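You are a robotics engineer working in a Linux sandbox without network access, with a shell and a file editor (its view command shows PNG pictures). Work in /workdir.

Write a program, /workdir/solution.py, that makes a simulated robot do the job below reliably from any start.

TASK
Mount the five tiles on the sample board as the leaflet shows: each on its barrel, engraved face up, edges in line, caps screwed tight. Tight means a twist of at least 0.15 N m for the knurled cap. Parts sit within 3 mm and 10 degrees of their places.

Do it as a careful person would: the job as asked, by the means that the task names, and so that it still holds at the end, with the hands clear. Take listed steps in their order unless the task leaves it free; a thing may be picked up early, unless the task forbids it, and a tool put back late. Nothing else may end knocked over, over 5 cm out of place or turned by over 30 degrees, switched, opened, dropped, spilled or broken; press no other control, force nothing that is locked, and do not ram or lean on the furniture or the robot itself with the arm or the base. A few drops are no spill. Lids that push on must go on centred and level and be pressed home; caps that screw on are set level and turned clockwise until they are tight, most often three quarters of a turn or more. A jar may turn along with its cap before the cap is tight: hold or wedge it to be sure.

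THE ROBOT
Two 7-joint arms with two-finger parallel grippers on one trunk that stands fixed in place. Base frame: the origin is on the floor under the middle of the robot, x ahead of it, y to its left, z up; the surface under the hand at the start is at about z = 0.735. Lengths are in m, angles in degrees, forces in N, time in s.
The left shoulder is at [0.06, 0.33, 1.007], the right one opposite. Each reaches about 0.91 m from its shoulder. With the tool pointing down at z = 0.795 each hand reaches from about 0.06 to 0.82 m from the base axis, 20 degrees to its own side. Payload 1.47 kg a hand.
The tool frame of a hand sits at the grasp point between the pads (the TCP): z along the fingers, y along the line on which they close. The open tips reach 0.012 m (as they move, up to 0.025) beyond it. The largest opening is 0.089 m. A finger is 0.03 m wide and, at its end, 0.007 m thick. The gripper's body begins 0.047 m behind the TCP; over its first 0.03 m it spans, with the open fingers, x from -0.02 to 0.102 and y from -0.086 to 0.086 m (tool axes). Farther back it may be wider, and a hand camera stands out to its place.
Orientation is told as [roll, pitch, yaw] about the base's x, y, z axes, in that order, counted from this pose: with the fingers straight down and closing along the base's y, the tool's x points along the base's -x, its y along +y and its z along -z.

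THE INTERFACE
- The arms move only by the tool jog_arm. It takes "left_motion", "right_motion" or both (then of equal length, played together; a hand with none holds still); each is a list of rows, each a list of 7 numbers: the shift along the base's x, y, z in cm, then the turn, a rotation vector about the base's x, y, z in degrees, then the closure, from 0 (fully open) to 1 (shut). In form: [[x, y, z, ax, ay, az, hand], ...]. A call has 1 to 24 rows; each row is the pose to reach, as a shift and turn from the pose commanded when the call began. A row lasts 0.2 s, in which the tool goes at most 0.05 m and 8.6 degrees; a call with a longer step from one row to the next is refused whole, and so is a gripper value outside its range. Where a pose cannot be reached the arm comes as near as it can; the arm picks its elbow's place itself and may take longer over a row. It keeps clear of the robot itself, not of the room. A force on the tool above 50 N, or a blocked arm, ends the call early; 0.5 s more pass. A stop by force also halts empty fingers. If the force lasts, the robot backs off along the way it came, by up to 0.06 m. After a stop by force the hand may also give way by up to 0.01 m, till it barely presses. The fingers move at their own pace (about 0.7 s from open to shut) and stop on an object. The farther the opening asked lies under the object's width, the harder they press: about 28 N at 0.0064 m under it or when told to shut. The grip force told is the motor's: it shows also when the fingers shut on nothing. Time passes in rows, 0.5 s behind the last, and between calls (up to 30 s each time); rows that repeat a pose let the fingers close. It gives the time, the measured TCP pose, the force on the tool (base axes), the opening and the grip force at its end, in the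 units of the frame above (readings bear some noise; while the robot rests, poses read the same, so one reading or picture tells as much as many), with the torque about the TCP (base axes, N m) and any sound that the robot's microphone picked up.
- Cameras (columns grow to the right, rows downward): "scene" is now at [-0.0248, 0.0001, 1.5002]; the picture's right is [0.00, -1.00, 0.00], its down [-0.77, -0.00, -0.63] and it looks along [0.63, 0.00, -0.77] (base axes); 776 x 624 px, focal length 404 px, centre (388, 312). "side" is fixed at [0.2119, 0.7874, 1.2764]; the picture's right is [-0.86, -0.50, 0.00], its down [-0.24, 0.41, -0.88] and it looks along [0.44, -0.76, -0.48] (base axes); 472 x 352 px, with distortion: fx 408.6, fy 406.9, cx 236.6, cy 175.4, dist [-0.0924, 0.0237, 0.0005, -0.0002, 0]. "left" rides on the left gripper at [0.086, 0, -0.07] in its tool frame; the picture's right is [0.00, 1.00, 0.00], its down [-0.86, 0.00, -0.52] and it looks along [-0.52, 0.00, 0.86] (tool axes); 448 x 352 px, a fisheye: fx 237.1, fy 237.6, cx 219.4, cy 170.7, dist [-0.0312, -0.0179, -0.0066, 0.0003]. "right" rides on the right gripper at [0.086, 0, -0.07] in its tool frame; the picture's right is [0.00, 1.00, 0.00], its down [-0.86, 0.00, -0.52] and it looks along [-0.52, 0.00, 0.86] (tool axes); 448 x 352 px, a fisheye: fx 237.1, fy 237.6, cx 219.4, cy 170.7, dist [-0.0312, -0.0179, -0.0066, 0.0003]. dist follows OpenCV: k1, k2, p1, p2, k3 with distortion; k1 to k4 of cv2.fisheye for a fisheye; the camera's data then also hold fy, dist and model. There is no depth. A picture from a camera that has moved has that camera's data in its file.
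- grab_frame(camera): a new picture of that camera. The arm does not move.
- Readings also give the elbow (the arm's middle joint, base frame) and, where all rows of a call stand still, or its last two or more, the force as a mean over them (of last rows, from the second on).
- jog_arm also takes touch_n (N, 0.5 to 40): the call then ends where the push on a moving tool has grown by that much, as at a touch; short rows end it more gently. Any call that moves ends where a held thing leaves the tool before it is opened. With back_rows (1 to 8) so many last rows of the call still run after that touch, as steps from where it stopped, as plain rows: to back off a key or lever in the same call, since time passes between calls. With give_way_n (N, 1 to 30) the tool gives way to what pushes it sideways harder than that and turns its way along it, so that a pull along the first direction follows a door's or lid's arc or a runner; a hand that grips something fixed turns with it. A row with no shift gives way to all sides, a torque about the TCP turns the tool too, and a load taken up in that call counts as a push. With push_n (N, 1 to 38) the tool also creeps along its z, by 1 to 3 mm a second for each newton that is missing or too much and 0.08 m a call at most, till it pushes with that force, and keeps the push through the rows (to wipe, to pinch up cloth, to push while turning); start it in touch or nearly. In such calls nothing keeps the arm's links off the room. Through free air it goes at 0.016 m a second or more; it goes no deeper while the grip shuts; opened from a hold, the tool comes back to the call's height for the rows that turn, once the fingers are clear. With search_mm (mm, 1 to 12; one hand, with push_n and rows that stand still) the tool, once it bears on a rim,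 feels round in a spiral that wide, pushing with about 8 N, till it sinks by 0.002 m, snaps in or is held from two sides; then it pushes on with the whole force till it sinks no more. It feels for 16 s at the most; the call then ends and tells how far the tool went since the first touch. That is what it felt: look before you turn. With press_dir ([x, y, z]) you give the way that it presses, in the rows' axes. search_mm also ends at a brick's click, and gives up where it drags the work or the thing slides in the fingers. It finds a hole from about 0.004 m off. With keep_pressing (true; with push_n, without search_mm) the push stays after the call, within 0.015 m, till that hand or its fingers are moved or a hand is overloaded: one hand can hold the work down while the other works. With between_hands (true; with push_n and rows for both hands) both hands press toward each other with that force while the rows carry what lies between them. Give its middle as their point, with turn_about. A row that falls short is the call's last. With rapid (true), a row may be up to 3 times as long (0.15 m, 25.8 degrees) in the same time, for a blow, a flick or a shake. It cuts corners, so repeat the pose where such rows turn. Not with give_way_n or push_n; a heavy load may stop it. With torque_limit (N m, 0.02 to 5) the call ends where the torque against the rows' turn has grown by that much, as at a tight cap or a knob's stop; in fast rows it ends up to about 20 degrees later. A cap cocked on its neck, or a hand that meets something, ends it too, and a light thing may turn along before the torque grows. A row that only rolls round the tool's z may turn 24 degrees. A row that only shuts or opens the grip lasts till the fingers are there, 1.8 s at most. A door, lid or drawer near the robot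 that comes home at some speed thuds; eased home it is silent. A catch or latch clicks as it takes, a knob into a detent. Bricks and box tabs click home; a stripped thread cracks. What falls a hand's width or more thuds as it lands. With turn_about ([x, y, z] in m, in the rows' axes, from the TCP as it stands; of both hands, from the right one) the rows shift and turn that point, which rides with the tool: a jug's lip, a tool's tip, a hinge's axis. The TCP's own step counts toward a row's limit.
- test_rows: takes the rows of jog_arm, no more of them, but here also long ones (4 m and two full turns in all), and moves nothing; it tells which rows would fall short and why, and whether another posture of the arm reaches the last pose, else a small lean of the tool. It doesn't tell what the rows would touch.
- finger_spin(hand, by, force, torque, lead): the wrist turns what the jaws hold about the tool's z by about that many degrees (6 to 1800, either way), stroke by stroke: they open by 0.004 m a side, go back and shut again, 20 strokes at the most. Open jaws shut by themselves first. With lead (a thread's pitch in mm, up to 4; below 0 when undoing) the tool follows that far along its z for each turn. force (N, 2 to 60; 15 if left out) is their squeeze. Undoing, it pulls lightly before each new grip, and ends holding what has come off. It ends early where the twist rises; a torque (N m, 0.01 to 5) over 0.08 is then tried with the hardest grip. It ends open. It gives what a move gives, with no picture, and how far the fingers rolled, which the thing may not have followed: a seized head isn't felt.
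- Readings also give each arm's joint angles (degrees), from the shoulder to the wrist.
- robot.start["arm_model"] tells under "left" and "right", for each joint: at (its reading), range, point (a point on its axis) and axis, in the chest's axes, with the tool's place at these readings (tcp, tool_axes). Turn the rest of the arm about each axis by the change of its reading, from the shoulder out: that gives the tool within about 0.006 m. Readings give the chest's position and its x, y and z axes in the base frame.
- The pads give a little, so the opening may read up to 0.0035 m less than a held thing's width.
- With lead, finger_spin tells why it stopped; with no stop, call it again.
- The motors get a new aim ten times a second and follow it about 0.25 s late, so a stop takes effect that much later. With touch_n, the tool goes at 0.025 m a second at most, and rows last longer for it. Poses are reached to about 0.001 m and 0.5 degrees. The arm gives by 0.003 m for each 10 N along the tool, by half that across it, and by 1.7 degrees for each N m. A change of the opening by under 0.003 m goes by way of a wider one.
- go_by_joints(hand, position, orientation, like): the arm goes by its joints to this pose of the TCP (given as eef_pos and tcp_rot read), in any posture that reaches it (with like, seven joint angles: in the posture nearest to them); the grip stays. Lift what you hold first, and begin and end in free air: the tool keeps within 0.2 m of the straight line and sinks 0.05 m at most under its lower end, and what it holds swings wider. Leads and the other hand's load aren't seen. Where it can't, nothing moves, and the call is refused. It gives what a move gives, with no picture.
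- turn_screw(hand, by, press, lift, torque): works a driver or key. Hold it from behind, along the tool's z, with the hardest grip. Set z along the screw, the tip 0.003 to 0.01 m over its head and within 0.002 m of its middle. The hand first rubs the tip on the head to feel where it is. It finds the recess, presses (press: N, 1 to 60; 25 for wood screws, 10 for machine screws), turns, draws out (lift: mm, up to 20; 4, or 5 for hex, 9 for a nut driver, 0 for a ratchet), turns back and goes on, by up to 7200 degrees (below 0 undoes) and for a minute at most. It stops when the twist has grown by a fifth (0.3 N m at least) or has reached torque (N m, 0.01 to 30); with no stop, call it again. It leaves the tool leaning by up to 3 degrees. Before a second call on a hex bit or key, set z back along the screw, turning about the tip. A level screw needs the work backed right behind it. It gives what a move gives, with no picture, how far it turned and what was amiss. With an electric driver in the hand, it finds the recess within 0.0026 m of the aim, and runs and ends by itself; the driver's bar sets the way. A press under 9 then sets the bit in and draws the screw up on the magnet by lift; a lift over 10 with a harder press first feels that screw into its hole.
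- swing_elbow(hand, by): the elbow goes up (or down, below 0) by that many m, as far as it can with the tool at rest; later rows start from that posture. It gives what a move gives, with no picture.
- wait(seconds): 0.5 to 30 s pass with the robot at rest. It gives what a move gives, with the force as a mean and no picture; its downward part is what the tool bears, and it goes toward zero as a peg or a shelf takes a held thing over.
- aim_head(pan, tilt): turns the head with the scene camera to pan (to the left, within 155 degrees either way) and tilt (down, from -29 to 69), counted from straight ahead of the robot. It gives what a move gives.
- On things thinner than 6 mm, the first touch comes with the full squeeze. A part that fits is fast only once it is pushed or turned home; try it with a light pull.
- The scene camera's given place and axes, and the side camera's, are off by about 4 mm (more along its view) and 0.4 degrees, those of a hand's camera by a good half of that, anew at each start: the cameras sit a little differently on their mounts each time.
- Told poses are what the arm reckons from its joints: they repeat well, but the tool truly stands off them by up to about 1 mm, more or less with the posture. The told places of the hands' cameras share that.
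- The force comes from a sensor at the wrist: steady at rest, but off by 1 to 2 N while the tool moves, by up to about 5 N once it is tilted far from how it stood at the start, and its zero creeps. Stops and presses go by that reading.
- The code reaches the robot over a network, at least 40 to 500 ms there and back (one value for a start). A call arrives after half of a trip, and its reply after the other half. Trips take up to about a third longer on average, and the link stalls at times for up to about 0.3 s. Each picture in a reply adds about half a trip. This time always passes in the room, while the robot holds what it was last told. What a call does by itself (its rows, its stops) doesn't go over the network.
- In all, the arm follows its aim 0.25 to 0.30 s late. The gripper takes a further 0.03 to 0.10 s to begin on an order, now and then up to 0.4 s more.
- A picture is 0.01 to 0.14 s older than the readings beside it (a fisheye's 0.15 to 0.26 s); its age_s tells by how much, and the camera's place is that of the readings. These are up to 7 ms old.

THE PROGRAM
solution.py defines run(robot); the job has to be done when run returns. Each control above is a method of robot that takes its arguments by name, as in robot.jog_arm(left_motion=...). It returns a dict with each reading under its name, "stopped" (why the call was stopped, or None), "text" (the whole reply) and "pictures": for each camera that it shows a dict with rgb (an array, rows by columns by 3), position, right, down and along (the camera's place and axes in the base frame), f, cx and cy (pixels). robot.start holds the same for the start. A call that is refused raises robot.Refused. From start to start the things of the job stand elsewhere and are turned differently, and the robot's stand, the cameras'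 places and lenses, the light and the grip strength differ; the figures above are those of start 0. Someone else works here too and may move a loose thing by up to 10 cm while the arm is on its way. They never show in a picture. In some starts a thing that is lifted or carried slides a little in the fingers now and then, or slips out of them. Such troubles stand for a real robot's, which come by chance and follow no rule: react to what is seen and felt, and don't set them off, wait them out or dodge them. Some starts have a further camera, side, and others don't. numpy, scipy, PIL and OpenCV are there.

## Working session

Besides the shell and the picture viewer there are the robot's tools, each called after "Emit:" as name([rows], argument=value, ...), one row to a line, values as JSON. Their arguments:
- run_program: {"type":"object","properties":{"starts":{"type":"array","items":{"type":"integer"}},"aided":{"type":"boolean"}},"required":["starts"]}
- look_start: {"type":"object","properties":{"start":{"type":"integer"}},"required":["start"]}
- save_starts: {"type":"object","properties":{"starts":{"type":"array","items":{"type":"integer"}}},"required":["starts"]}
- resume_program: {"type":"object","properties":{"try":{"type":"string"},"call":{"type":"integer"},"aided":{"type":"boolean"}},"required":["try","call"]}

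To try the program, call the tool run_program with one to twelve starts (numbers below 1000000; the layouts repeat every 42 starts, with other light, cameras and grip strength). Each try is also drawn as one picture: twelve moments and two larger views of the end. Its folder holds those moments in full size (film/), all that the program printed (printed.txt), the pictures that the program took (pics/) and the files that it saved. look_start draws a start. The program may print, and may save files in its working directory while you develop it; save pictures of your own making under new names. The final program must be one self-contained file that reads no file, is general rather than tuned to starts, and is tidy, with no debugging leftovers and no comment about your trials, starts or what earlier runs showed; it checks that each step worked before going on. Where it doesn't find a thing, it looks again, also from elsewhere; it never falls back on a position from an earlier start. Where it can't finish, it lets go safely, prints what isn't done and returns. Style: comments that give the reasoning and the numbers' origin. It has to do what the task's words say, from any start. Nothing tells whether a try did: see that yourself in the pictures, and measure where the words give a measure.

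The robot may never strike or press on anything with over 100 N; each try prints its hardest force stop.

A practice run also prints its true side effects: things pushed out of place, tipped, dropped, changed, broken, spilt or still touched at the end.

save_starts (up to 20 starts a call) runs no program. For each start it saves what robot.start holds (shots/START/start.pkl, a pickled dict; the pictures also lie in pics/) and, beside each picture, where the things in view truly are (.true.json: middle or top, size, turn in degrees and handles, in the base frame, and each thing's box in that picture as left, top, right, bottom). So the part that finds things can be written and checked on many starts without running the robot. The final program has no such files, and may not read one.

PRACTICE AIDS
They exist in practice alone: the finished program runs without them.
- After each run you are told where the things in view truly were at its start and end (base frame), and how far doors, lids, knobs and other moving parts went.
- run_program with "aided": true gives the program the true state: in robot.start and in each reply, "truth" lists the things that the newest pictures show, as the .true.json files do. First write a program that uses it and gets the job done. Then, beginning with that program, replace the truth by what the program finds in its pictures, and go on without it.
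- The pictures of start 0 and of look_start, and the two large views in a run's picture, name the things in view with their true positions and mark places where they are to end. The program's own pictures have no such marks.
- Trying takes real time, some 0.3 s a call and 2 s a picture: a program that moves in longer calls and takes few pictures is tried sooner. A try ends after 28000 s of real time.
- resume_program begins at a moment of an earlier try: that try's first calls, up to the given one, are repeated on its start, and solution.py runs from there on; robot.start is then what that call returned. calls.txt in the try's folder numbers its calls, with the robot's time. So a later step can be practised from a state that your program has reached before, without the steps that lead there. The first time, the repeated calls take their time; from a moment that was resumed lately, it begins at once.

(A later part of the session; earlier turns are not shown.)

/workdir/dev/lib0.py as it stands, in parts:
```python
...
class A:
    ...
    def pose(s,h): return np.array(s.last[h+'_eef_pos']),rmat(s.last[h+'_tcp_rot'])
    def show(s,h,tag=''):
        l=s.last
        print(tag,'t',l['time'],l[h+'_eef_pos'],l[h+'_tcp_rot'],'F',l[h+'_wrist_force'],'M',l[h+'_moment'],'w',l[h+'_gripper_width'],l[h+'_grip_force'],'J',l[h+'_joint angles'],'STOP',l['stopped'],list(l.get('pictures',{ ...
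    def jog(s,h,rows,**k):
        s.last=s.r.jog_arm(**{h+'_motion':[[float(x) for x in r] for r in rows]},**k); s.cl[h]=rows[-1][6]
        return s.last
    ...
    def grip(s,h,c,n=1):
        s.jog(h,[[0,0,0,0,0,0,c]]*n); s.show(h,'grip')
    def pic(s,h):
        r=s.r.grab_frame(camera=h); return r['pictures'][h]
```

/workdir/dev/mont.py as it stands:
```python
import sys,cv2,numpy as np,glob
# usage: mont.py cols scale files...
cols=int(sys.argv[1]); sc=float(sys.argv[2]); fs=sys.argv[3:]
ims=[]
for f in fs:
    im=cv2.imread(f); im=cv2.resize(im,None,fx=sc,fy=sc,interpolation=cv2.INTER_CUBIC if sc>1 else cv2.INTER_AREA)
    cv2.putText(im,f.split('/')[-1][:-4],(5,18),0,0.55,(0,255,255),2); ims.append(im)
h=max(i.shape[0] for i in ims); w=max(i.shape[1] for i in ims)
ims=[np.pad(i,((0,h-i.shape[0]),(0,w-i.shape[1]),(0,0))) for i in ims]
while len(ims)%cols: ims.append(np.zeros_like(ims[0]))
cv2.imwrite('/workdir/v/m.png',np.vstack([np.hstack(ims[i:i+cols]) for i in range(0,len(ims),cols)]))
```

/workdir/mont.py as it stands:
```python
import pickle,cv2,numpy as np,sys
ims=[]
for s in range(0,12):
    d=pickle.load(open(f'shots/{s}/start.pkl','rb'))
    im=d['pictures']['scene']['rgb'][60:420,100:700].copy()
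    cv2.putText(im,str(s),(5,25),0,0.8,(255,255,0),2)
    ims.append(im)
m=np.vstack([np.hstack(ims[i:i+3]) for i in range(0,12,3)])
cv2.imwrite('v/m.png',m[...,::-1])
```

View /workdir/v/m.png

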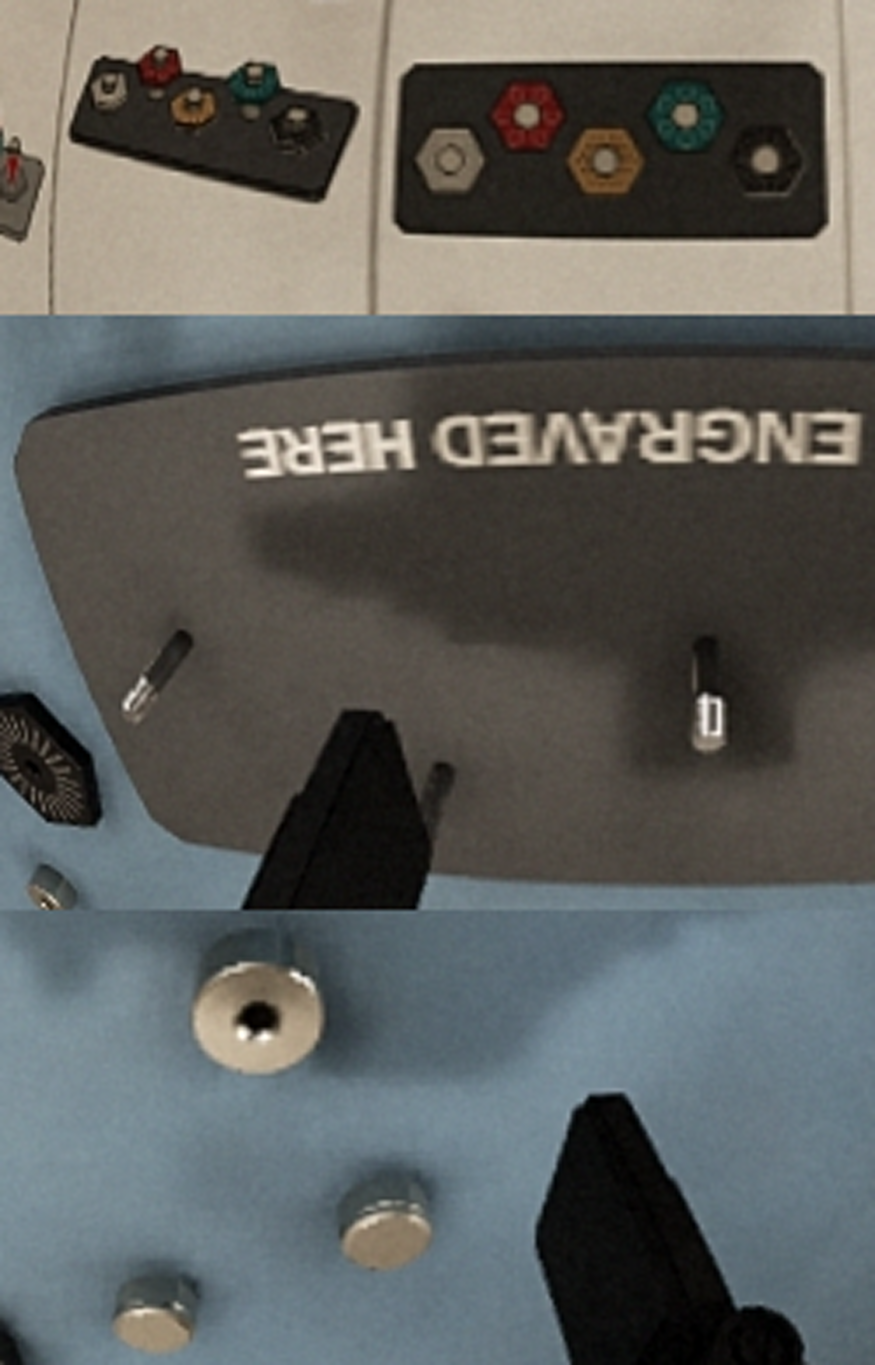

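View /workdir/runs/004_start0/film.png

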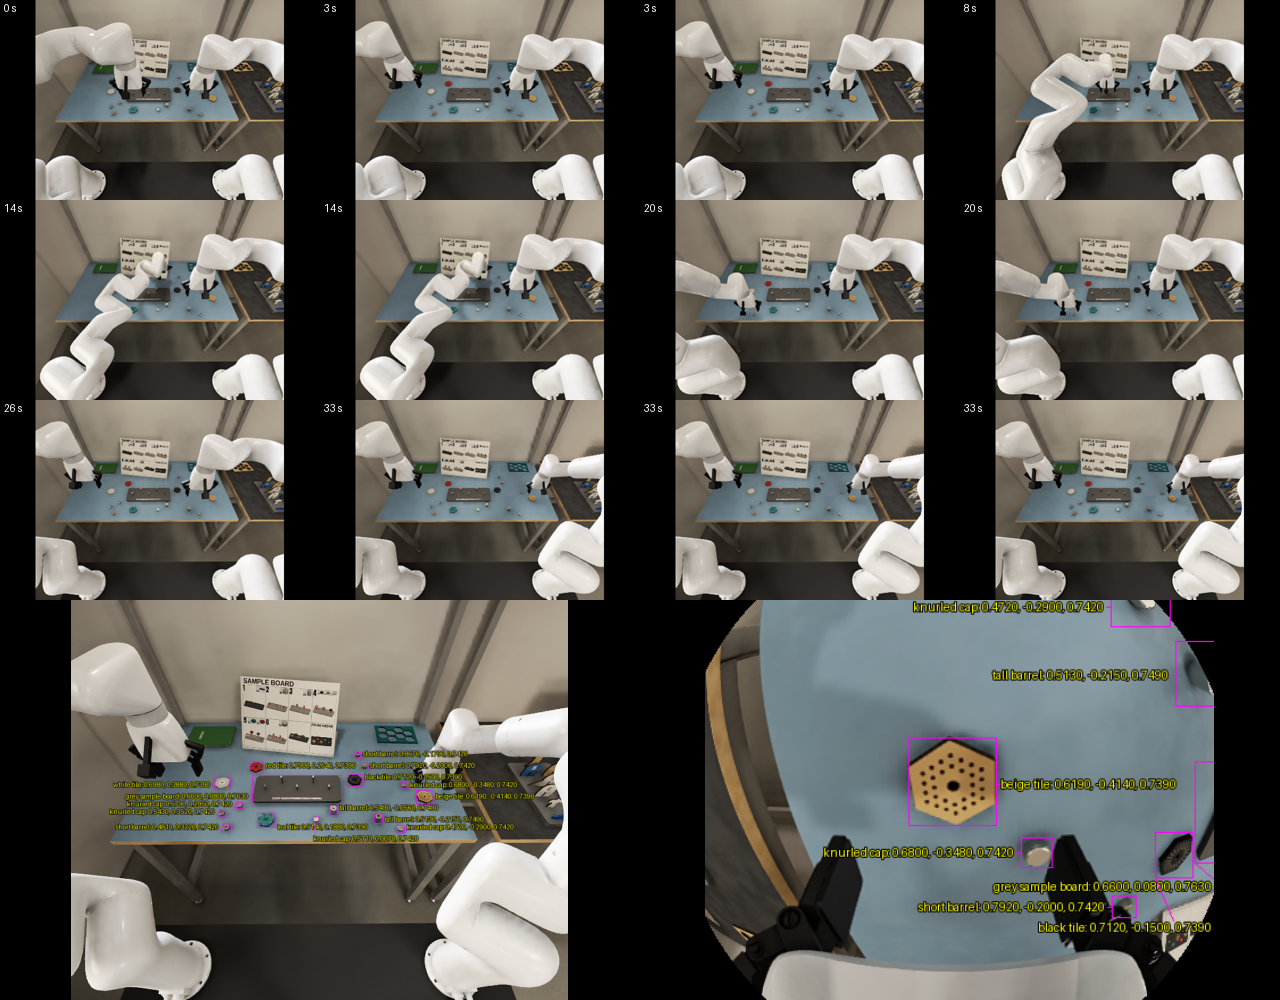

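```bash
cd /workdir; cat > dev/lib1.py <<'E'
SH={'left':np.array([0.06,0.33]),'right':np.array([0.06,-0.33])}
def az(h,p): d=np.array(p[:2])-SH[h]; return np.degrees(np.arctan2(d[1],d[0]))
def wrap(a): return (a+180)%360-180
def tl(head,lean=0):
    # head: direction of tool x (camera side); lean>0 lifts the camera side
    return (Rot.from_euler('z',head,degrees=True)*Rot.from_euler('y',-lean,degrees=True)).as_matrix()@np.diag([1.,-1,-1])
def hl(R):
    y=R[:,1]; head=np.degrees(np.arctan2(y[0],-y[1]))
    x=np.array([np.cos(np.radians(head)),np.sin(np.radians(head)),0])
    return head,np.degrees(np.arctan2(R[2,0],R[:,0]@x))
class B(A):
    def go(s,h,p,head=None,lean=None,cl=None,step=0.045,hold=0,tag='go',**k):
        p=np.array(p,float)
        p0,Rc=s.pose(h); h0,l0=hl(Rc)
        if head is None: head=h0
        if lean is None: lean=l0
        f0=wrap(h0-az(h,p0)); f1=wrap(head-az(h,p))
        dh=f1-f0+az(h,p)-az(h,p0)
        n=int(max(1,np.ceil(np.linalg.norm(p-p0)/step),np.ceil(np.hypot(dh,lean-l0)/7.8)))
        path=[(p0+(p-p0)*i/n,tl(h0+dh*i/n,l0+(lean-l0)*i/n)) for i in range(1,n+1)]
        path+=[path[-1]]*hold
        c=s.cl[h] if cl is None else cl
        for j in range(0,len(path),20):
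            p0,Rc=s.pose(h)
            rows=[[*((q-p0)*100),*np.degrees(Rot.from_matrix(R@Rc.T).as_rotvec()),c] for q,R in path[j:j+20]]
            s.jog(h,rows,**k)
            if s.last['stopped']: break
        s.show(h,tag)
        return s.last
    def rec(s,h,cam=None):
        r=s.r.grab_frame(camera=cam or h); pic=r['pictures'][cam or h]
        s.log.append(dict(pic=pic,hand=h,pose=s.pose(h),truth=r.get('truth'),last={k:v for k,v in s.last.items() if k not in('pictures','truth')}))
        return pic
E
cat > dev/e2.py <<'E'
def run(robot):
    a=B(robot)
    a.go('right',[0.35,-0.45,1.0],-90)
    for head,z in ((180,0.86),(90,0.86),(0,0.86),(-90,0.86),(-150,0.83),(0,0.83)):
        a.go('left',[0.66,0.08,z],head,0,hold=1); a.rec('left')
    a.go('left',[0.62,0.08,0.85],0,30,hold=1); a.rec('left')
    a.go('left',[0.66,0.08,0.86],0,0,cl=1,hold=3); a.rec('left')
    for c in (0.8,0.6,0.4,0.2,1):
        a.grip('left',c)
    # touch
    for p,z in (([0.615,0.14],0.785),([0.45,0.1],0.77),([0.652,0.08],0.815),([0.688,0.142],0.83)):
        a.go('left',[*a.pose('left')[0][:2],0.85])
        a.go('left',[*p,0.85],0,0)
        a.go('left',[*p,z],0,0)
        r=a.go('left',[*p,z-0.02],0,0,step=0.001,touch_n=2); print(r['text'][:300])
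        a.last=robot.wait(seconds=0.5); a.show('left','wait')
        a.jog('left',[[0,0,0,0,0,0,1]]*2); a.show('left','still')
    a.go('left',[*a.pose('left')[0][:2],0.87])
    a.go('left',[0.35,0.45,1.0],90)
    for head,z in ((180,0.86),(90,0.86),(0,0.86),(-90,0.86)):
        a.go('right',[0.63,0.02,z],head,0,hold=1); a.rec('right')
    a.go('right',[0.35,-0.45,1.0],-90)
    a.rec('right','scene')
    pickle.dump(a.log,open('log.pkl','wb'))
E
cat dev/lib0.py dev/lib1.py dev/e2.py > solution.py
```

```text
(no output)
```

Emit:
run_program(starts=[0], aided=true)

```text
start 0: the program ran to its end; ended at 109 s after 62 calls; force stops 0; side effects: none; picture: runs/005_start0/film.png
truly, at the start (base frame, m): grey sample board middle [0.66, 0.08, 0.763], turned -90.0 degrees; short barrel middle [0.481, 0.322, 0.742], turned 103.0 degrees; white tile middle [0.698, 0.388, 0.739], turned 55.0 degrees; tall barrel middle [0.549, -0.056, 0.749], turned 36.0 degrees; red tile middle [0.79, 0.264, 0.739], turned 65.0 degrees; short barrel middle [0.867, -0.179, 0.742], turned -146.0 degrees; beige tile middle [0.619, -0.414, 0.739], turned 4.0 degrees; tall barrel middle [0.513, -0.215, 0.749], turned 22.0 degrees; teal tile middle [0.514, 0.188, 0.739], turned 82.0 degrees; short barrel middle [0.792, -0.2, 0.742], turned 135.0 degrees; black tile middle [0.712, -0.15, 0.739], turned -143.0 degrees; knurled cap middle [0.579, 0.295, 0.742], turned -139.0 degrees; knurled cap middle [0.543, 0.352, 0.742], turned -57.0 degrees; knurled cap middle [0.472, -0.29, 0.742], turned 14.0 degrees; knurled cap middle [0.511, 0.007, 0.742], turned 154.0 degrees; knurled cap middle [0.68, -0.348, 0.742], turned 178.0 degrees
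truly, at the end (base frame, m): grey sample board middle [0.66, 0.08, 0.763], turned -90.0 degrees; short barrel middle [0.481, 0.322, 0.742], turned 103.0 degrees; white tile middle [0.698, 0.388, 0.739], turned 55.0 degrees; tall barrel middle [0.549, -0.056, 0.749], turned 36.0 degrees; red tile middle [0.79, 0.264, 0.739], turned 65.0 degrees; short barrel middle [0.867, -0.179, 0.742], turned -146.0 degrees; beige tile middle [0.619, -0.414, 0.739], turned 4.0 degrees; tall barrel middle [0.513, -0.215, 0.749], turned 22.0 degrees; teal tile middle [0.514, 0.188, 0.739], turned 82.0 degrees; short barrel middle [0.792, -0.2, 0.742], turned 135.0 degrees; black tile middle [0.712, -0.15, 0.739], turned -143.0 degrees; knurled cap middle [0.579, 0.295, 0.742], turned -139.0 degrees; knurled cap middle [0.543, 0.352, 0.742], turned -57.0 degrees; knurled cap middle [0.472, -0.29, 0.742], turned 14.0 degrees; knurled cap middle [0.511, 0.007, 0.742], turned 154.0 degrees; knurled cap middle [0.68, -0.348, 0.742], turned 178.0 degrees
21.4 J [57.0, 53.8, -53.9, 76.6, 43.6, 70.9, 0.7] STOP None []
go t 75.2 [0.6878, 0.1418, 0.85] [0.0, 0.1, 180.0] F [0.2, 0.2, -0.1] M [-0.02, 0.03, 0.0] w 0.0 21.3 J [48.5, 56.4, -53.8, 71.5, 44.7, 73.1, -4.7] STOP None []
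go t 76.0 [0.6884, 0.1415, 0.8302] [0.0, 0.1, 179.9] F [0.4, 0.0, 0.5] M [0.01, 0.05, 0.0] w 0.0 21.9 J [48.3, 57.6, -52.6, 72.3, 45.3, 70.9, -5.0] STOP None []
go t 80.1 [0.6878, 0.1425, 0.8163] [0.0, 0.1, 179.9] F [0.2, 0.0, 0.5] M [0.01, 0.04, -0.01] w 0.0 22.6 J [48.1, 58.4, -51.8, 73.1, 45.7, 69.3, -5.4] STOP stopped in row 18 (left hand): the force on the tool changed by as much as was asked; the commanded pose now lies on the row's line, as far along as the tool got []
time: 80.1
left_eef_pos: [0.6878, 0.1425, 0.8163]
left_tcp_rot: [0.0, 0.1, 179.9]
left_wrist_force: [0.2, 0.0, 0.5]
left_moment: [0.01, 0.04, -0.01]
left_gripper_width: 0.0
left_grip_force: 22.6
left_joint angles: [48.1, 58.4, -51.8, 73.1, 45.7, 69.3, -5.4]
left_elbow: [0.269, 0.1592, 1.1331]
right_
wait t 81.2 [0.6879, 0.1425, 0.8163] [0.0, 0.1, 179.9] F [0.2, 0.1, 0.2] M [-0.01, 0.04, 0.0] w 0.0 21.9 J [48.1, 58.4, -51.8, 73.1, 45.7, 69.3, -5.4] STOP None []
still t 82.2 [0.6879, 0.1425, 0.8163] [0.0, 0.1, 179.9] F [0.2, -0.1, 0.1] M [0.01, 0.03, 0.0] w 0.0 22.2 J [48.1, 58.4, -51.8, 73.1, 45.7, 69.3, -5.4] STOP None []
go t 83.2 [0.6872, 0.1421, 0.8695] [0.1, -0.1, 180.0] F [0.1, 0.0, -0.5] M [0.0, 0.01, 0.0] w 0.0 21.5 J [47.7, 54.3, -53.0, 70.4, 42.4, 74.7, -3.6] STOP None []
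go t 86.4 [0.3498, 0.4497, 1.0005] [0.0, -0.3, -90.1] F [0.2, -0.2, 0.1] M [0.04, 0.02, 0.0] w 0.0 21.7 J [96.5, 50.0, -135.1, 138.3, 33.1, 83.4, 34.7] STOP None []
go t 94.8 [0.6299, 0.0201, 0.8603] [-0.1, 0.3, -0.1] F [-0.2, -0.3, -0.2] M [0.05, -0.02, 0.0] w 0.0887 0.1 J [29.6, 46.5, 3.1, 66.7, -2.4, 67.2, -147.2] STOP None []
go t 98.1 [0.63, 0.0197, 0.86] [0.0, -0.1, -89.8] F [0.0, -0.3, 0.3] M [0.03, 0.01, -0.01] w 0.0887 0.0 J [39.6, 46.9, -13.1, 67.1, 10.3, 67.1, -63.7] STOP None []
go t 101.5 [0.6294, 0.0201, 0.8604] [-0.1, 0.1, 179.9] F [0.1, -0.3, 0.2] M [0.05, 0.03, -0.01] w 0.0887 0.0 J [48.8, 49.4, -28.8, 66.9, 23.1, 69.0, 20.6] STOP None []
go t 104.8 [0.6302, 0.0199, 0.8588] [0.0, -0.3, 90.0] F [0.0, -0.2, 0.2] M [0.02, -0.01, -0.01] w 0.0887 0.0 J [55.9, 53.9, -42.9, 66.0, 35.5, 72.4, 105.1] STOP None []
go t 108.9 [0.3511, -0.4505, 1.0008] [0.2, -0.2, 90.2] F [0.1, -0.2, 0.0] M [0.02, 0.01, 0.0] w 0.0887 0.0 J [45.3, -55.1, -48.1, 137.3, -37.5, 87.4, 104.8] STOP None []
```

```bash
cd /workdir; ls runs/005_start0; grep -E '^(go|wait|grip|still)' runs/005_start0/printed.txt | cut -c1-175 | head -42;  python3 dev/mont.py 4 0.9 $(ls runs/005_start0/pics/*left.png runs/005_start0/pics/*right.png | grep -v 000_)
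```

```text
calls.txt
film
film.png
log.pkl
pics
printed.txt
solution.py
go t 8.2 [0.3507, -0.4501, 0.9995] [0.0, -0.1, 89.9] F [0.1, 0.0, 0.1] M [0.0, 0.02, 0.0] w 0.0887 0.0 J [-2.5, -33.6, -16.4, 140.6, -9.3, 72.1, 76.7] STOP None []
go t 10.8 [0.6598, 0.0799, 0.8606] [0.0, 0.0, 0.0] F [0.1, 0.0, 0.1] M [0.01, 0.02, 0.0] w 0.0887 0.0 J [40.1, 44.3, -26.1, 74.8, 19.7, 65.3, -167.7] STOP None []
go t 19.4 [0.6604, 0.0801, 0.8599] [0.1, -0.2, -90.0] F [0.1, 0.1, 0.1] M [-0.01, 0.01, 0.0] w 0.0887 0.0 J [59.4, 61.0, -65.4, 72.2, 54.4, 78.5, 87.3] STOP None []
go t 22.7 [0.66, 0.0801, 0.8603] [-0.1, -0.2, 179.9] F [0.0, 0.0, 0.0] M [-0.01, 0.0, 0.0] w 0.0887 0.0 J [55.8, 55.6, -55.7, 72.5, 45.0, 74.3, 0.8] STOP None []
go t 26.0 [0.6602, 0.0801, 0.86] [0.0, 0.2, 90.1] F [0.1, 0.0, 0.1] M [0.0, 0.02, 0.0] w 0.0887 0.0 J [49.3, 49.1, -41.8, 74.0, 32.9, 68.8, -84.1] STOP None []
go t 28.6 [0.6599, 0.0798, 0.8304] [0.0, 0.1, 30.1] F [0.2, -0.1, 0.1] M [0.01, 0.03, 0.0] w 0.0887 0.1 J [42.9, 47.6, -30.1, 76.1, 24.7, 62.9, -140.2] STOP None []
go t 34.1 [0.66, 0.08, 0.8305] [0.1, 0.0, 179.9] F [0.3, 0.1, 0.0] M [-0.01, 0.04, -0.01] w 0.0887 0.1 J [55.8, 57.1, -53.9, 74.6, 46.1, 70.6, 0.0] STOP None []
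go t 35.9 [0.6199, 0.08, 0.8506] [-0.2, 29.9, 179.7] F [0.0, -0.2, 0.3] M [0.02, 0.02, 0.0] w 0.0887 0.1 J [85.4, 46.0, -61.7, 114.3, 57.4, 23.7, -8.8] STOP None []
go t 38.0 [0.6597, 0.0798, 0.8595] [-0.3, 0.1, -179.9] F [0.2, 0.0, 0.0] M [-0.01, 0.02, -0.01] w 0.0 22.6 J [56.2, 55.5, -55.8, 73.0, 44.9, 73.8, 1.0] STOP None []
grip t 39.1 [0.6597, 0.0798, 0.8595] [-0.3, 0.1, -179.9] F [0.1, 0.1, 0.0] M [-0.01, 0.01, 0.0] w 0.018 0.1 J [56.2, 55.5, -55.8, 73.0, 44.9, 73.7, 1.0] STOP None []
grip t 40.4 [0.6597, 0.0798, 0.8595] [-0.3, 0.1, -179.9] F [0.2, -0.1, 0.1] M [0.01, 0.04, 0.0] w 0.036 0.0 J [56.2, 55.5, -55.8, 73.0, 44.9, 73.7, 1.0] STOP None []
grip t 41.4 [0.6597, 0.0798, 0.8595] [-0.3, 0.1, -179.9] F [0.2, 0.0, 0.1] M [0.01, 0.03, -0.01] w 0.0527 0.2 J [56.2, 55.5, -55.8, 73.0, 44.9, 73.7, 1.0] STOP None []
grip t 42.4 [0.6597, 0.0798, 0.8595] [-0.3, 0.1, -179.9] F [0.2, -0.1, 0.0] M [0.01, 0.04, 0.0] w 0.0707 0.0 J [56.2, 55.5, -55.8, 73.0, 44.9, 73.7, 1.0] STOP None []
grip t 43.8 [0.6597, 0.0798, 0.8595] [-0.3, 0.1, -179.9] F [0.2, 0.0, 0.0] M [0.0, 0.04, -0.01] w 0.0 22.2 J [56.2, 55.5, -55.8, 73.0, 44.9, 73.7, 1.0] STOP None []
go t 44.6 [0.6602, 0.0801, 0.8501] [0.2, 0.1, -179.9] F [0.2, -0.2, 0.2] M [0.03, 0.04, -0.01] w 0.0 21.7 J [56.0, 55.9, -55.1, 73.7, 45.6, 72.6, 0.5] STOP None []
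go t 45.6 [0.6143, 0.14, 0.8495] [0.4, 0.3, -179.9] F [0.0, -0.3, 0.1] M [0.04, 0.01, 0.0] w 0.0 22.4 J [64.9, 46.7, -60.4, 95.1, 44.7, 65.0, -7.8] STOP None []
go t 46.7 [0.6163, 0.1404, 0.7859] [-0.2, -0.4, -179.9] F [0.4, 0.2, 0.3] M [-0.02, 0.05, 0.0] w 0.0 22.2 J [61.4, 51.9, -54.6, 95.4, 48.0, 59.5, -9.1] STOP None []
go t 50.2 [0.615, 0.1397, 0.7734] [-0.2, -0.3, -179.9] F [0.3, 0.1, 0.4] M [-0.01, 0.07, 0.0] w 0.0 22.1 J [61.7, 53.4, -54.5, 95.6, 49.8, 58.8, -9.9] STOP stopped in row 15 (
wait t 51.3 [0.6151, 0.1396, 0.7734] [-0.2, -0.3, -179.9] F [0.2, 0.0, 0.3] M [-0.01, 0.04, -0.01] w 0.0 21.9 J [61.6, 53.5, -54.5, 95.6, 49.8, 58.8, -9.9] STOP None []
still t 52.3 [0.6151, 0.1396, 0.7734] [-0.2, -0.3, -179.9] F [0.3, 0.0, 0.3] M [-0.01, 0.05, 0.0] w 0.0 22.0 J [61.6, 53.5, -54.5, 95.6, 49.8, 58.8, -9.9] STOP None []
go t 53.5 [0.6143, 0.14, 0.8505] [0.2, -0.1, -179.9] F [0.1, 0.0, 0.0] M [0.01, 0.02, 0.0] w 0.0 21.5 J [64.7, 46.9, -60.4, 94.6, 44.4, 65.6, -7.5] STOP None []
go t 55.0 [0.4504, 0.0999, 0.8485] [-0.3, -0.1, 179.7] F [0.3, -0.3, 0.0] M [0.05, 0.04, 0.0] w 0.0 21.8 J [105.5, 30.6, -78.9, 127.7, 38.5, 53.0, 2.3] STOP None []
go t 57.0 [0.4511, 0.0988, 0.7715] [0.1, 0.2, -179.9] F [0.1, -0.1, -0.1] M [0.01, 0.01, 0.0] w 0.0 22.5 J [93.4, 36.8, -63.0, 128.8, 49.8, 44.3, -4.1] STOP None []
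go t 60.5 [0.4505, 0.1006, 0.7594] [0.1, 0.2, -179.9] F [0.4, -0.1, 0.3] M [0.0, 0.04, 0.0] w 0.0 21.8 J [91.6, 37.7, -60.6, 128.9, 51.5, 43.0, -5.3] STOP stopped in row 15 (l
wait t 61.6 [0.4503, 0.1006, 0.7594] [0.1, 0.2, -179.9] F [0.3, 0.0, 0.2] M [0.01, 0.06, 0.0] w 0.0 22.4 J [91.6, 37.7, -60.6, 128.9, 51.5, 42.9, -5.3] STOP None []
still t 63.4 [0.45, 0.1005, 0.7594] [0.1, 0.2, -179.9] F [1.5, 0.0, 2.3] M [0.01, 0.03, 0.0] w 0.0 22.1 J [91.7, 37.7, -60.6, 129.0, 51.5, 42.8, -5.3] STOP None []
go t 64.6 [0.4496, 0.1004, 0.8494] [0.0, 0.1, 179.9] F [0.6, -0.5, 0.0] M [0.06, 0.08, -0.01] w 0.0 22.1 J [105.7, 29.3, -78.9, 128.2, 37.5, 52.1, 3.1] STOP None []
go t 66.2 [0.6517, 0.0792, 0.8499] [-0.2, -0.3, 179.9] F [0.2, -0.2, 0.2] M [0.01, 0.01, 0.0] w 0.0 22.1 J [56.8, 54.0, -53.7, 76.0, 43.4, 71.5, 1.0] STOP None []
go t 67.2 [0.6522, 0.0812, 0.8147] [0.0, 0.1, -179.6] F [0.4, 0.0, 0.0] M [0.0, 0.05, 0.0] w 0.0 22.1 J [57.2, 56.9, -53.4, 78.1, 46.6, 67.8, -0.4] STOP None []
go t 70.9 [0.6523, 0.0799, 0.8023] [0.0, 0.1, 179.9] F [0.4, -0.2, 0.5] M [0.03, 0.03, 0.0] w 0.0 22.0 J [56.9, 57.8, -52.4, 78.2, 46.9, 66.5, -0.8] STOP stopped in row 16 (le
wait t 72.0 [0.6523, 0.0799, 0.8023] [0.0, 0.1, 179.9] F [0.3, -0.2, 0.3] M [0.03, 0.04, 0.0] w 0.0 22.1 J [56.9, 57.8, -52.4, 78.2, 46.9, 66.5, -0.8] STOP None []
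still t 73.0 [0.6523, 0.0799, 0.8023] [0.0, 0.1, 179.9] F [0.3, -0.2, 0.2] M [0.03, 0.05, 0.0] w 0.0 21.7 J [56.9, 57.8, -52.4, 78.2, 46.9, 66.5, -0.9] STOP None []
go t 74.0 [0.6524, 0.0807, 0.8498] [0.0, 0.1, 180.0] F [0.3, 0.1, -0.1] M [0.0, 0.03, -0.01] w 0.0 21.4 J [57.0, 53.8, -53.9, 76.6, 43.6, 70.9, 0.7] STOP None []
go t 75.2 [0.6878, 0.1418, 0.85] [0.0, 0.1, 180.0] F [0.2, 0.2, -0.1] M [-0.02, 0.03, 0.0] w 0.0 21.3 J [48.5, 56.4, -53.8, 71.5, 44.7, 73.1, -4.7] STOP None []
go t 76.0 [0.6884, 0.1415, 0.8302] [0.0, 0.1, 179.9] F [0.4, 0.0, 0.5] M [0.01, 0.05, 0.0] w 0.0 21.9 J [48.3, 57.6, -52.6, 72.3, 45.3, 70.9, -5.0] STOP None []
go t 80.1 [0.6878, 0.1425, 0.8163] [0.0, 0.1, 179.9] F [0.2, 0.0, 0.5] M [0.01, 0.04, -0.01] w 0.0 22.6 J [48.1, 58.4, -51.8, 73.1, 45.7, 69.3, -5.4] STOP stopped in row 18 (l
wait t 81.2 [0.6879, 0.1425, 0.8163] [0.0, 0.1, 179.9] F [0.2, 0.1, 0.2] M [-0.01, 0.04, 0.0] w 0.0 21.9 J [48.1, 58.4, -51.8, 73.1, 45.7, 69.3, -5.4] STOP None []
still t 82.2 [0.6879, 0.1425, 0.8163] [0.0, 0.1, 179.9] F [0.2, -0.1, 0.1] M [0.01, 0.03, 0.0] w 0.0 22.2 J [48.1, 58.4, -51.8, 73.1, 45.7, 69.3, -5.4] STOP None []
go t 83.2 [0.6872, 0.1421, 0.8695] [0.1, -0.1, 180.0] F [0.1, 0.0, -0.5] M [0.0, 0.01, 0.0] w 0.0 21.5 J [47.7, 54.3, -53.0, 70.4, 42.4, 74.7, -3.6] STOP None []
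go t 86.4 [0.3498, 0.4497, 1.0005] [0.0, -0.3, -90.1] F [0.2, -0.2, 0.1] M [0.04, 0.02, 0.0] w 0.0 21.7 J [96.5, 50.0, -135.1, 138.3, 33.1, 83.4, 34.7] STOP None []
go t 94.8 [0.6299, 0.0201, 0.8603] [-0.1, 0.3, -0.1] F [-0.2, -0.3, -0.2] M [0.05, -0.02, 0.0] w 0.0887 0.1 J [29.6, 46.5, 3.1, 66.7, -2.4, 67.2, -147.2] STOP None []
go t 98.1 [0.63, 0.0197, 0.86] [0.0, -0.1, -89.8] F [0.0, -0.3, 0.3] M [0.03, 0.01, -0.01] w 0.0887 0.0 J [39.6, 46.9, -13.1, 67.1, 10.3, 67.1, -63.7] STOP None []
```

View /workdir/v/m.png

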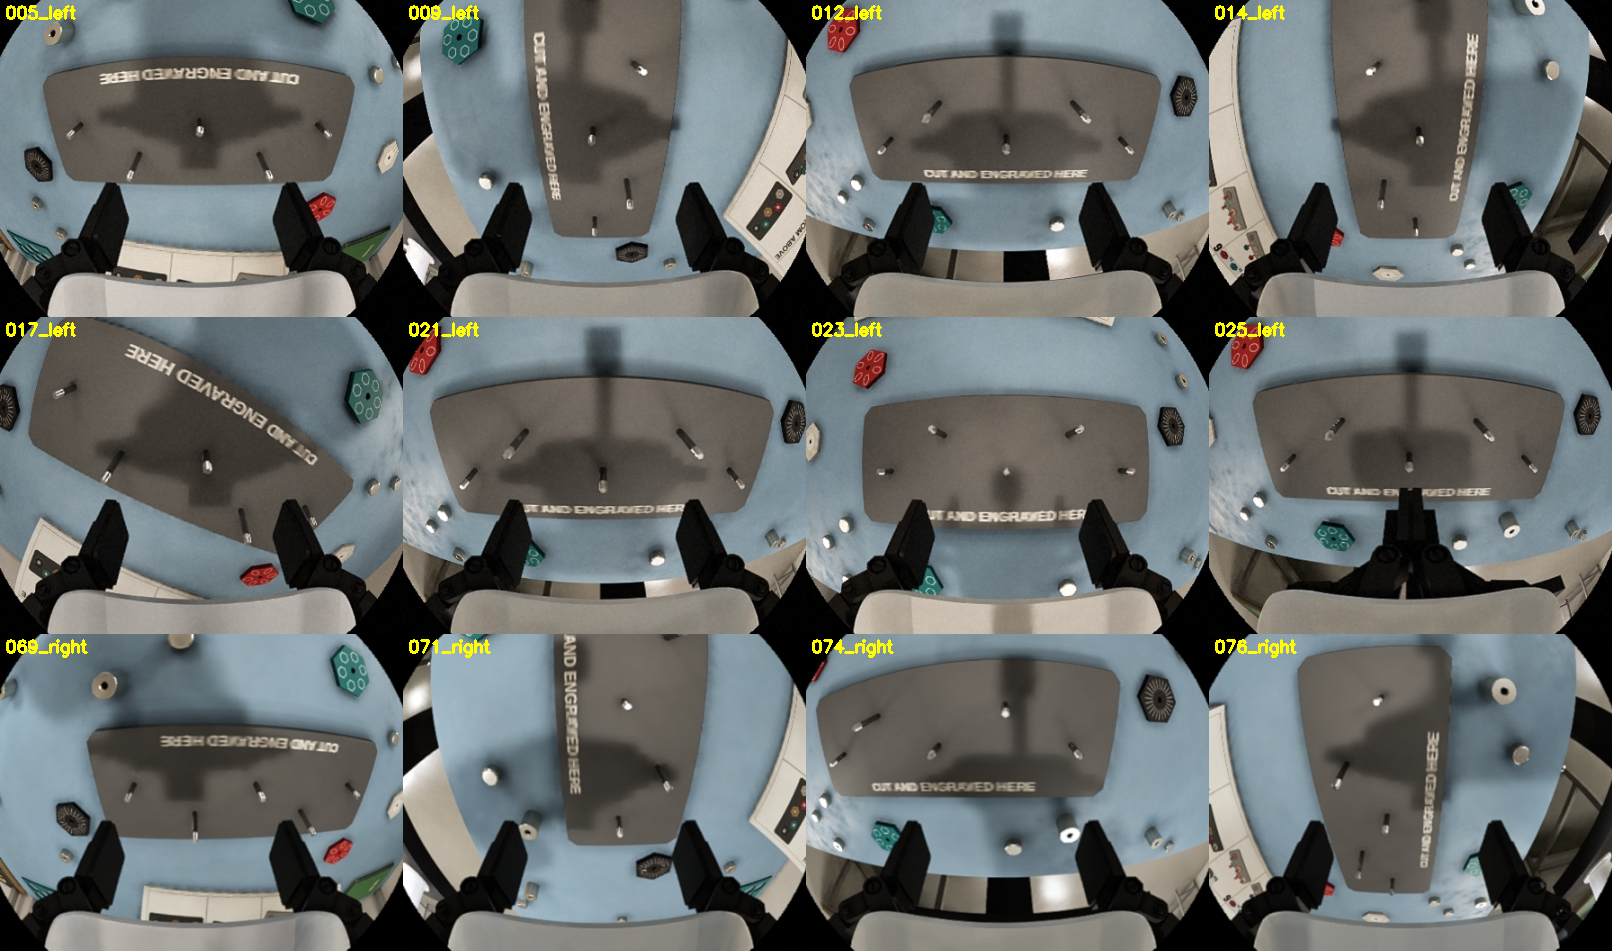

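```bash
cd /workdir; cat > dev/vis0.py <<'E'
from scipy.optimize import least_squares
from scipy import ndimage as ndi
class View:
    def __init__(s,pic,corr=None):
        s.pic=pic; s.rgb=np.asarray(pic['rgb']).astype(np.float32)
        A=np.column_stack([pic['right'],pic['down'],pic['along']]).astype(float)
        u,_,vt=np.linalg.svd(A); s.A0=u@vt; s.c0=np.array(pic['position'],float)
        s.f=np.array([pic['f'],pic.get('fy',pic['f'])]); s.pp=np.array([pic['cx'],pic['cy']])
        s.k=np.array(pic['dist']) if pic.get('model')=='fisheye' else None
        s.correct(np.zeros(6) if corr is None else corr)
    def correct(s,c):
        s.c=s.c0+s.A0@c[:3]; s.A=s.A0@Rot.from_rotvec(c[3:]).as_matrix()
    def project(s,P):
        q=(np.asarray(P)-s.c)@s.A
        if s.k is None: return q[...,:2]/np.maximum(q[...,2:],1e-3)*s.f+s.pp
        r=np.hypot(q[...,0],q[...,1])+1e-12; t=np.minimum(np.arctan2(r,q[...,2]),1.4); t2=t*t
        d=t*(1+t2*(s.k[0]+t2*(s.k[1]+t2*(s.k[2]+t2*s.k[3]))))
        return q[...,:2]*(d/r)[...,None]*s.f+s.pp
    def sample(s,uv,img=None):
        img=s.rgb if img is None else img
        uv=np.asarray(uv,np.float32); sh=uv.shape[:-1]
        m=uv.reshape(-1,sh[-1],2)
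        return cv2.remap(img,m[...,0],m[...,1],cv2.INTER_LINEAR).reshape(*sh,*img.shape[2:])
    def plan(s,c,half,res,z,yaw=0):
        hx,hy=(half,half) if np.isscalar(half) else half
        u=np.arange(-hx,hx+1e-9,res); v=np.arange(hy,-hy-1e-9,-res)
        U,V=np.meshgrid(u,v); a=np.radians(yaw)
        P=np.stack([c[0]+U*np.cos(a)-V*np.sin(a),c[1]+U*np.sin(a)+V*np.cos(a),np.full_like(U,z)],-1)
        return s.sample(s.project(P))
def b2w(b,q,z):
    q=np.asarray(q,float); c,s=np.cos(b[2]),np.sin(b[2])
    return np.stack([b[0]+q[...,0]*c-q[...,1]*s,b[1]+q[...,0]*s+q[...,1]*c,np.broadcast_to(z,q.shape[:-1])],-1)
def outline():
    P=[];N=[]
    for sg in(1,-1):
        for x in np.linspace(-.155,.155,50): P.append((x,sg*.068));N.append((0,sg))
        for y in np.linspace(-.053,.053,25): P.append((sg*.17,y));N.append((sg,0))
    return np.array(P),np.array(N,float)
OP,ON=outline()
def board_edges(v,b,reach):
    P=b2w(b,OP,.749); Q=b2w(b,OP+ON*.001,.749); T=b2w(b,OP+ON[:,::-1]*.001,.749)
    uv=v.project(P); t=v.project(T)-uv; t/=np.linalg.norm(t,axis=1)[:,None]
    n=np.column_stack([t[:,1],-t[:,0]]); n*=np.sign(np.sum(n*(v.project(Q)-uv),1))[:,None]
    s=np.arange(-reach-3,reach+3.01,.25)
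    prof=sum(v.sample(uv[:,None]+s[None,:,None]*n[:,None]+k*t[:,None]) for k in(-1,0,1))/3
    g=ndi.gaussian_filter1d(prof[...,2],3,axis=1,order=1)
    i=np.argmax(g[:,12:-12],1)+12; a=np.arange(len(i))
    off=s[i]+.25*.5*(g[a,i-1]-g[a,i+1])/(g[a,i-1]-2*g[a,i]+g[a,i+1]-1e-9)
    ins=prof[a,i-12]+4;out=prof[a,i+12]+4
    ok=(np.log(out[:,2]/out[:,0])-np.log(ins[:,2]/ins[:,0])>.15)&(out[:,2]>1.2*ins[:,2])&(ins.min(1)>25)
    ok&=np.sum((v.c-P)*(Q-P),1)<0
    ok&=(uv[:,1]>4)&(uv[:,1]<295)&(uv[:,0]>4)&(uv[:,0]<443)&(np.linalg.norm(uv-v.pp,axis=1)<225)
    return np.nonzero(ok)[0],(uv+off[:,None]*n)[ok],n[ok]
def calib(views,b,corr,free=True):
    b=np.array(b,float);corr=np.array(corr,float);grow=0
    for reach in (10,5,3):
        for v in views: v.correct(corr)
        E=[board_edges(v,b,reach) for v in views]
        def res(x):
            r=[]
            for v,(i,uv,n) in zip(views,E):
                v.correct(x[3:9]); r.append(np.sum((v.project(b2w(x[:3],OP[i],.749))-uv)*n,1)+x[9])
            return np.concatenate(r+[x[3:6]/.0025*.3,x[6:9]/.004*.3,[x[9]]])
        o=least_squares(res,np.r_[b,corr,grow],loss='soft_l1',f_scale=.4,x_scale=[.001]*2+[.005]+[.001]*3+[.005]*3+[1])
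        b,corr,grow=o.x[:3],o.x[3:9],o.x[9]
    for v in views: v.correct(corr)
    return b,corr,grow,np.std(o.fun),[len(e[0]) for e in E]
E
cat > dev/t1.py <<'E'
exec(open('/workdir/dev/lib0.py').read());exec(open('/workdir/dev/vis0.py').read())
np.set_printoptions(precision=2,suppress=True,linewidth=150)
L=pickle.load(open('/workdir/runs/005_start0/log.pkl','rb'))
for idx in ([8,9,10,11],[0,1,2,3],[1,2,3],[1,3],[6],[0,1,2,3,4,5,6,7]):
    V=[View(L[i]['pic']) for i in idx]
    b,corr,grow,sd,n=calib(V,[.66,.08,-np.pi/2],np.zeros(6))
    print(idx,b[:2]*1000,np.degrees(b[2]).round(2),corr[:3]*1000,np.degrees(corr[3:]),grow.round(2),sd.round(2),n)
ims=[V[i].plan(b,(.18,.075),.00025,.749,np.degrees(b[2])) for i in (6,)]
cv2.imwrite('/workdir/v/m.png',np.vstack(ims)[...,::-1])
# draw studs guess
E
python3 dev/t1.py
```

```text
[8, 9, 10, 11] [658.76  80.  ] -89.85 [ 0.11  1.9  -2.37] [-0.13  0.24  0.06] 0.28 0.3 [88, 91, 145, 137]
[0, 1, 2, 3] [660.25  80.46] -90.05 [-2.28  3.44 -3.29] [-0.16  0.08  0.03] 0.52 0.28 [94, 113, 95, 113]
[1, 2, 3] [660.25  80.92] -90.06 [-1.54  3.6  -3.66] [-0.14 -0.11 -0.03] 0.65 0.27 [112, 94, 113]
[1, 3] [660.24  81.06] -90.08 [-1.79  3.7  -0.75] [-0.08 -0.04 -0.  ] -0.23 0.25 [112, 113]
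[6] [663.28  79.16] -89.97 [-0.01  0.06 -4.6 ] [-0.07 -0.18 -0.  ] 0.88 0.29 [126]
[0, 1, 2, 3, 4, 5, 6, 7] [660.1   80.51] -90.26 [-1.78  3.66 -3.1 ] [-0.07 -0.1   0.18] 0.26 0.37 [94, 113, 94, 113, 90, 89, 126, 95][ WARN:0@0.958] global loadsave.cpp:1063 imwrite_ Unsupported depth image for selected encoder is fallbacked to CV_8U.
```

View /workdir/v/m.png

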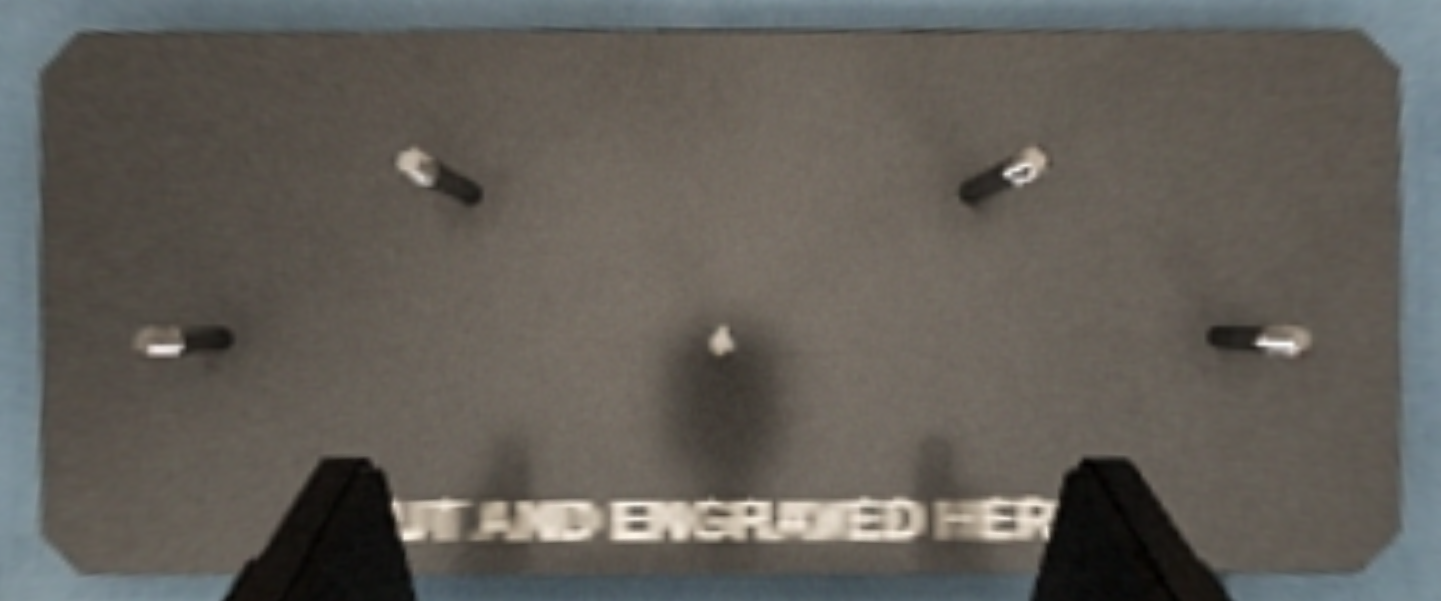

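```bash
cd /workdir; cat > dev/e3.py <<'E'
def tr(a,name,near):
    t=[t for t in a.last['truth'] if t['name']==name]
    if not t: return None
    return min(t,key=lambda t:np.linalg.norm(np.array(t['centre'][:2])-near[:2]))
def pick(a,h,p,head,w,z):
    a.go(h,[*a.pose(h)[0][:2],0.85])
    a.go(h,[*p,0.85],head,0,cl=1-(w+0.02)/0.0887)
    a.go(h,[*p,z+0.01],head,0); a.go(h,[*p,z],head,0,step=0.005)
    a.grip(h,1)
    a.go(h,[*p,0.83],head,0,hold=1); a.rec(h)
def run(robot):
    a=B(robot); h='left'
    a.go('right',[0.35,-0.45,1.0],-90)
    V=[]
    for head in (90,0,-90):
        a.go(h,[0.66,0.08,0.86],head,0,hold=1); V.append(View(a.rec(h)))
    b,corr,*r=calib(V,[.66,.08,-np.pi/2],np.zeros(6)); print(b,corr,r)
    S=b2w(b,[-0.1247,-0.009],0)[:2]; print('stud',S)
    pick(a,h,[0.481,0.322],0,0.024,0.762)
    a.go(h,[*S,0.83],0,0)
    for dx in (0.004,0.003,0.002,0.001,0,-0.001,-0.002,-0.003):
        q=S+[dx,0]
        a.go(h,[*q,0.81],0,0); a.go(h,[*q,0.808],0,0)
        a.go(h,[*q,0.792],0,0,step=0.002,touch_n=4,tag='TRY %g'%dx)
        a.go(h,[*a.pose(h)[0][:2],0.81],0,0)
    q=S+[0.002,0.003]
    a.go(h,[*q,0.808],0,0,hold=1); a.rec(h)
    a.jog(h,[[0,0,0,0,0,0,1]]*3,push_n=6,search_mm=6); print(a.last['text'][:900]); a.show(h,'search')
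    a.go(h,[*a.pose(h)[0][:2],0.77],0,0,step=0.004,touch_n=6,tag='down')
    a.rec(h)
    a.grip(h,0.5)
    pick(a,h,[0.698,0.388],55-60,0.054,0.758)
    a.go(h,[*S,0.83],-30,0)
    for dx in (0.004,0.003,0.002,0.001,0,-0.001,-0.002,-0.003):
        q=S+[dx,0]
        a.go(h,[*q,0.806],-30,0); a.go(h,[*q,0.804],-30,0)
        a.go(h,[*q,0.79],-30,0,step=0.002,touch_n=4,tag='TRY %g'%dx)
        a.go(h,[*a.pose(h)[0][:2],0.806],-30,0)
    q=S+[-0.002,0.003]
    a.go(h,[*q,0.804],-30,0,hold=1); a.rec(h)
    a.jog(h,[[0,0,0,0,0,0,1]]*3,push_n=6,search_mm=6); print(a.last['text'][:900]); a.show(h,'search')
    a.go(h,[*a.pose(h)[0][:2],0.78],-30,0,step=0.004,touch_n=6,tag='down')
    a.rec(h)
    a.grip(h,0.25)
    pick(a,h,[0.579,0.295],0,0.022,0.762)
    a.go(h,[*S,0.83],0,0)
    a.go(h,[*S,0.81],0,0); a.go(h,[*S,0.808],0,0)
    a.go(h,[*S,0.792],0,0,step=0.002,touch_n=4,tag='CAP')
    a.rec(h)
    a.last=robot.finger_spin(hand=h,by=1080,force=20,torque=0.25,lead=1); print(a.last['text'][:1500]); a.show(h,'spin')
    a.cl[h]=0.6
    a.go(h,[*a.pose(h)[0][:2],0.86],hold=1); a.rec(h)
    pickle.dump(a.log,open('log.pkl','wb'))
    print('\n'*40)
E
cat dev/lib0.py dev/lib1.py dev/vis0.py dev/e3.py | sed "s/print(tag,'t'.*/print(tag,l['time'],l[h+'_eef_pos'],l[h+'_tcp_rot'],'F',l[h+'_wrist_force'],'M',l[h+'_moment'],'w',l[h+'_gripper_width'],l[h+'_grip_force'],'J7',l[h+'_joint angles'][6],(l['stopped'] or '')[:70])/" > solution.py; sed -i "s/print(tag,'t'.*/print(tag,l['time'],l[h+'_eef_pos'],l[h+'_tcp_rot'],'F',l[h+'_wrist_force'],'M',l[h+'_moment'],'w',l[h+'_gripper_width'],l[h+'_grip_force'],'J7',l[h+'_joint angles'][6],(l['stopped'] or '')[:70])/" dev/lib0.py; sed -i "s/print('\\\\n'\*40)/print(' '*4000)/" solution.py; tail -2 solution.py
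```

```text
    pickle.dump(a.log,open('log.pkl','wb'))
    print(' '*4000)
```

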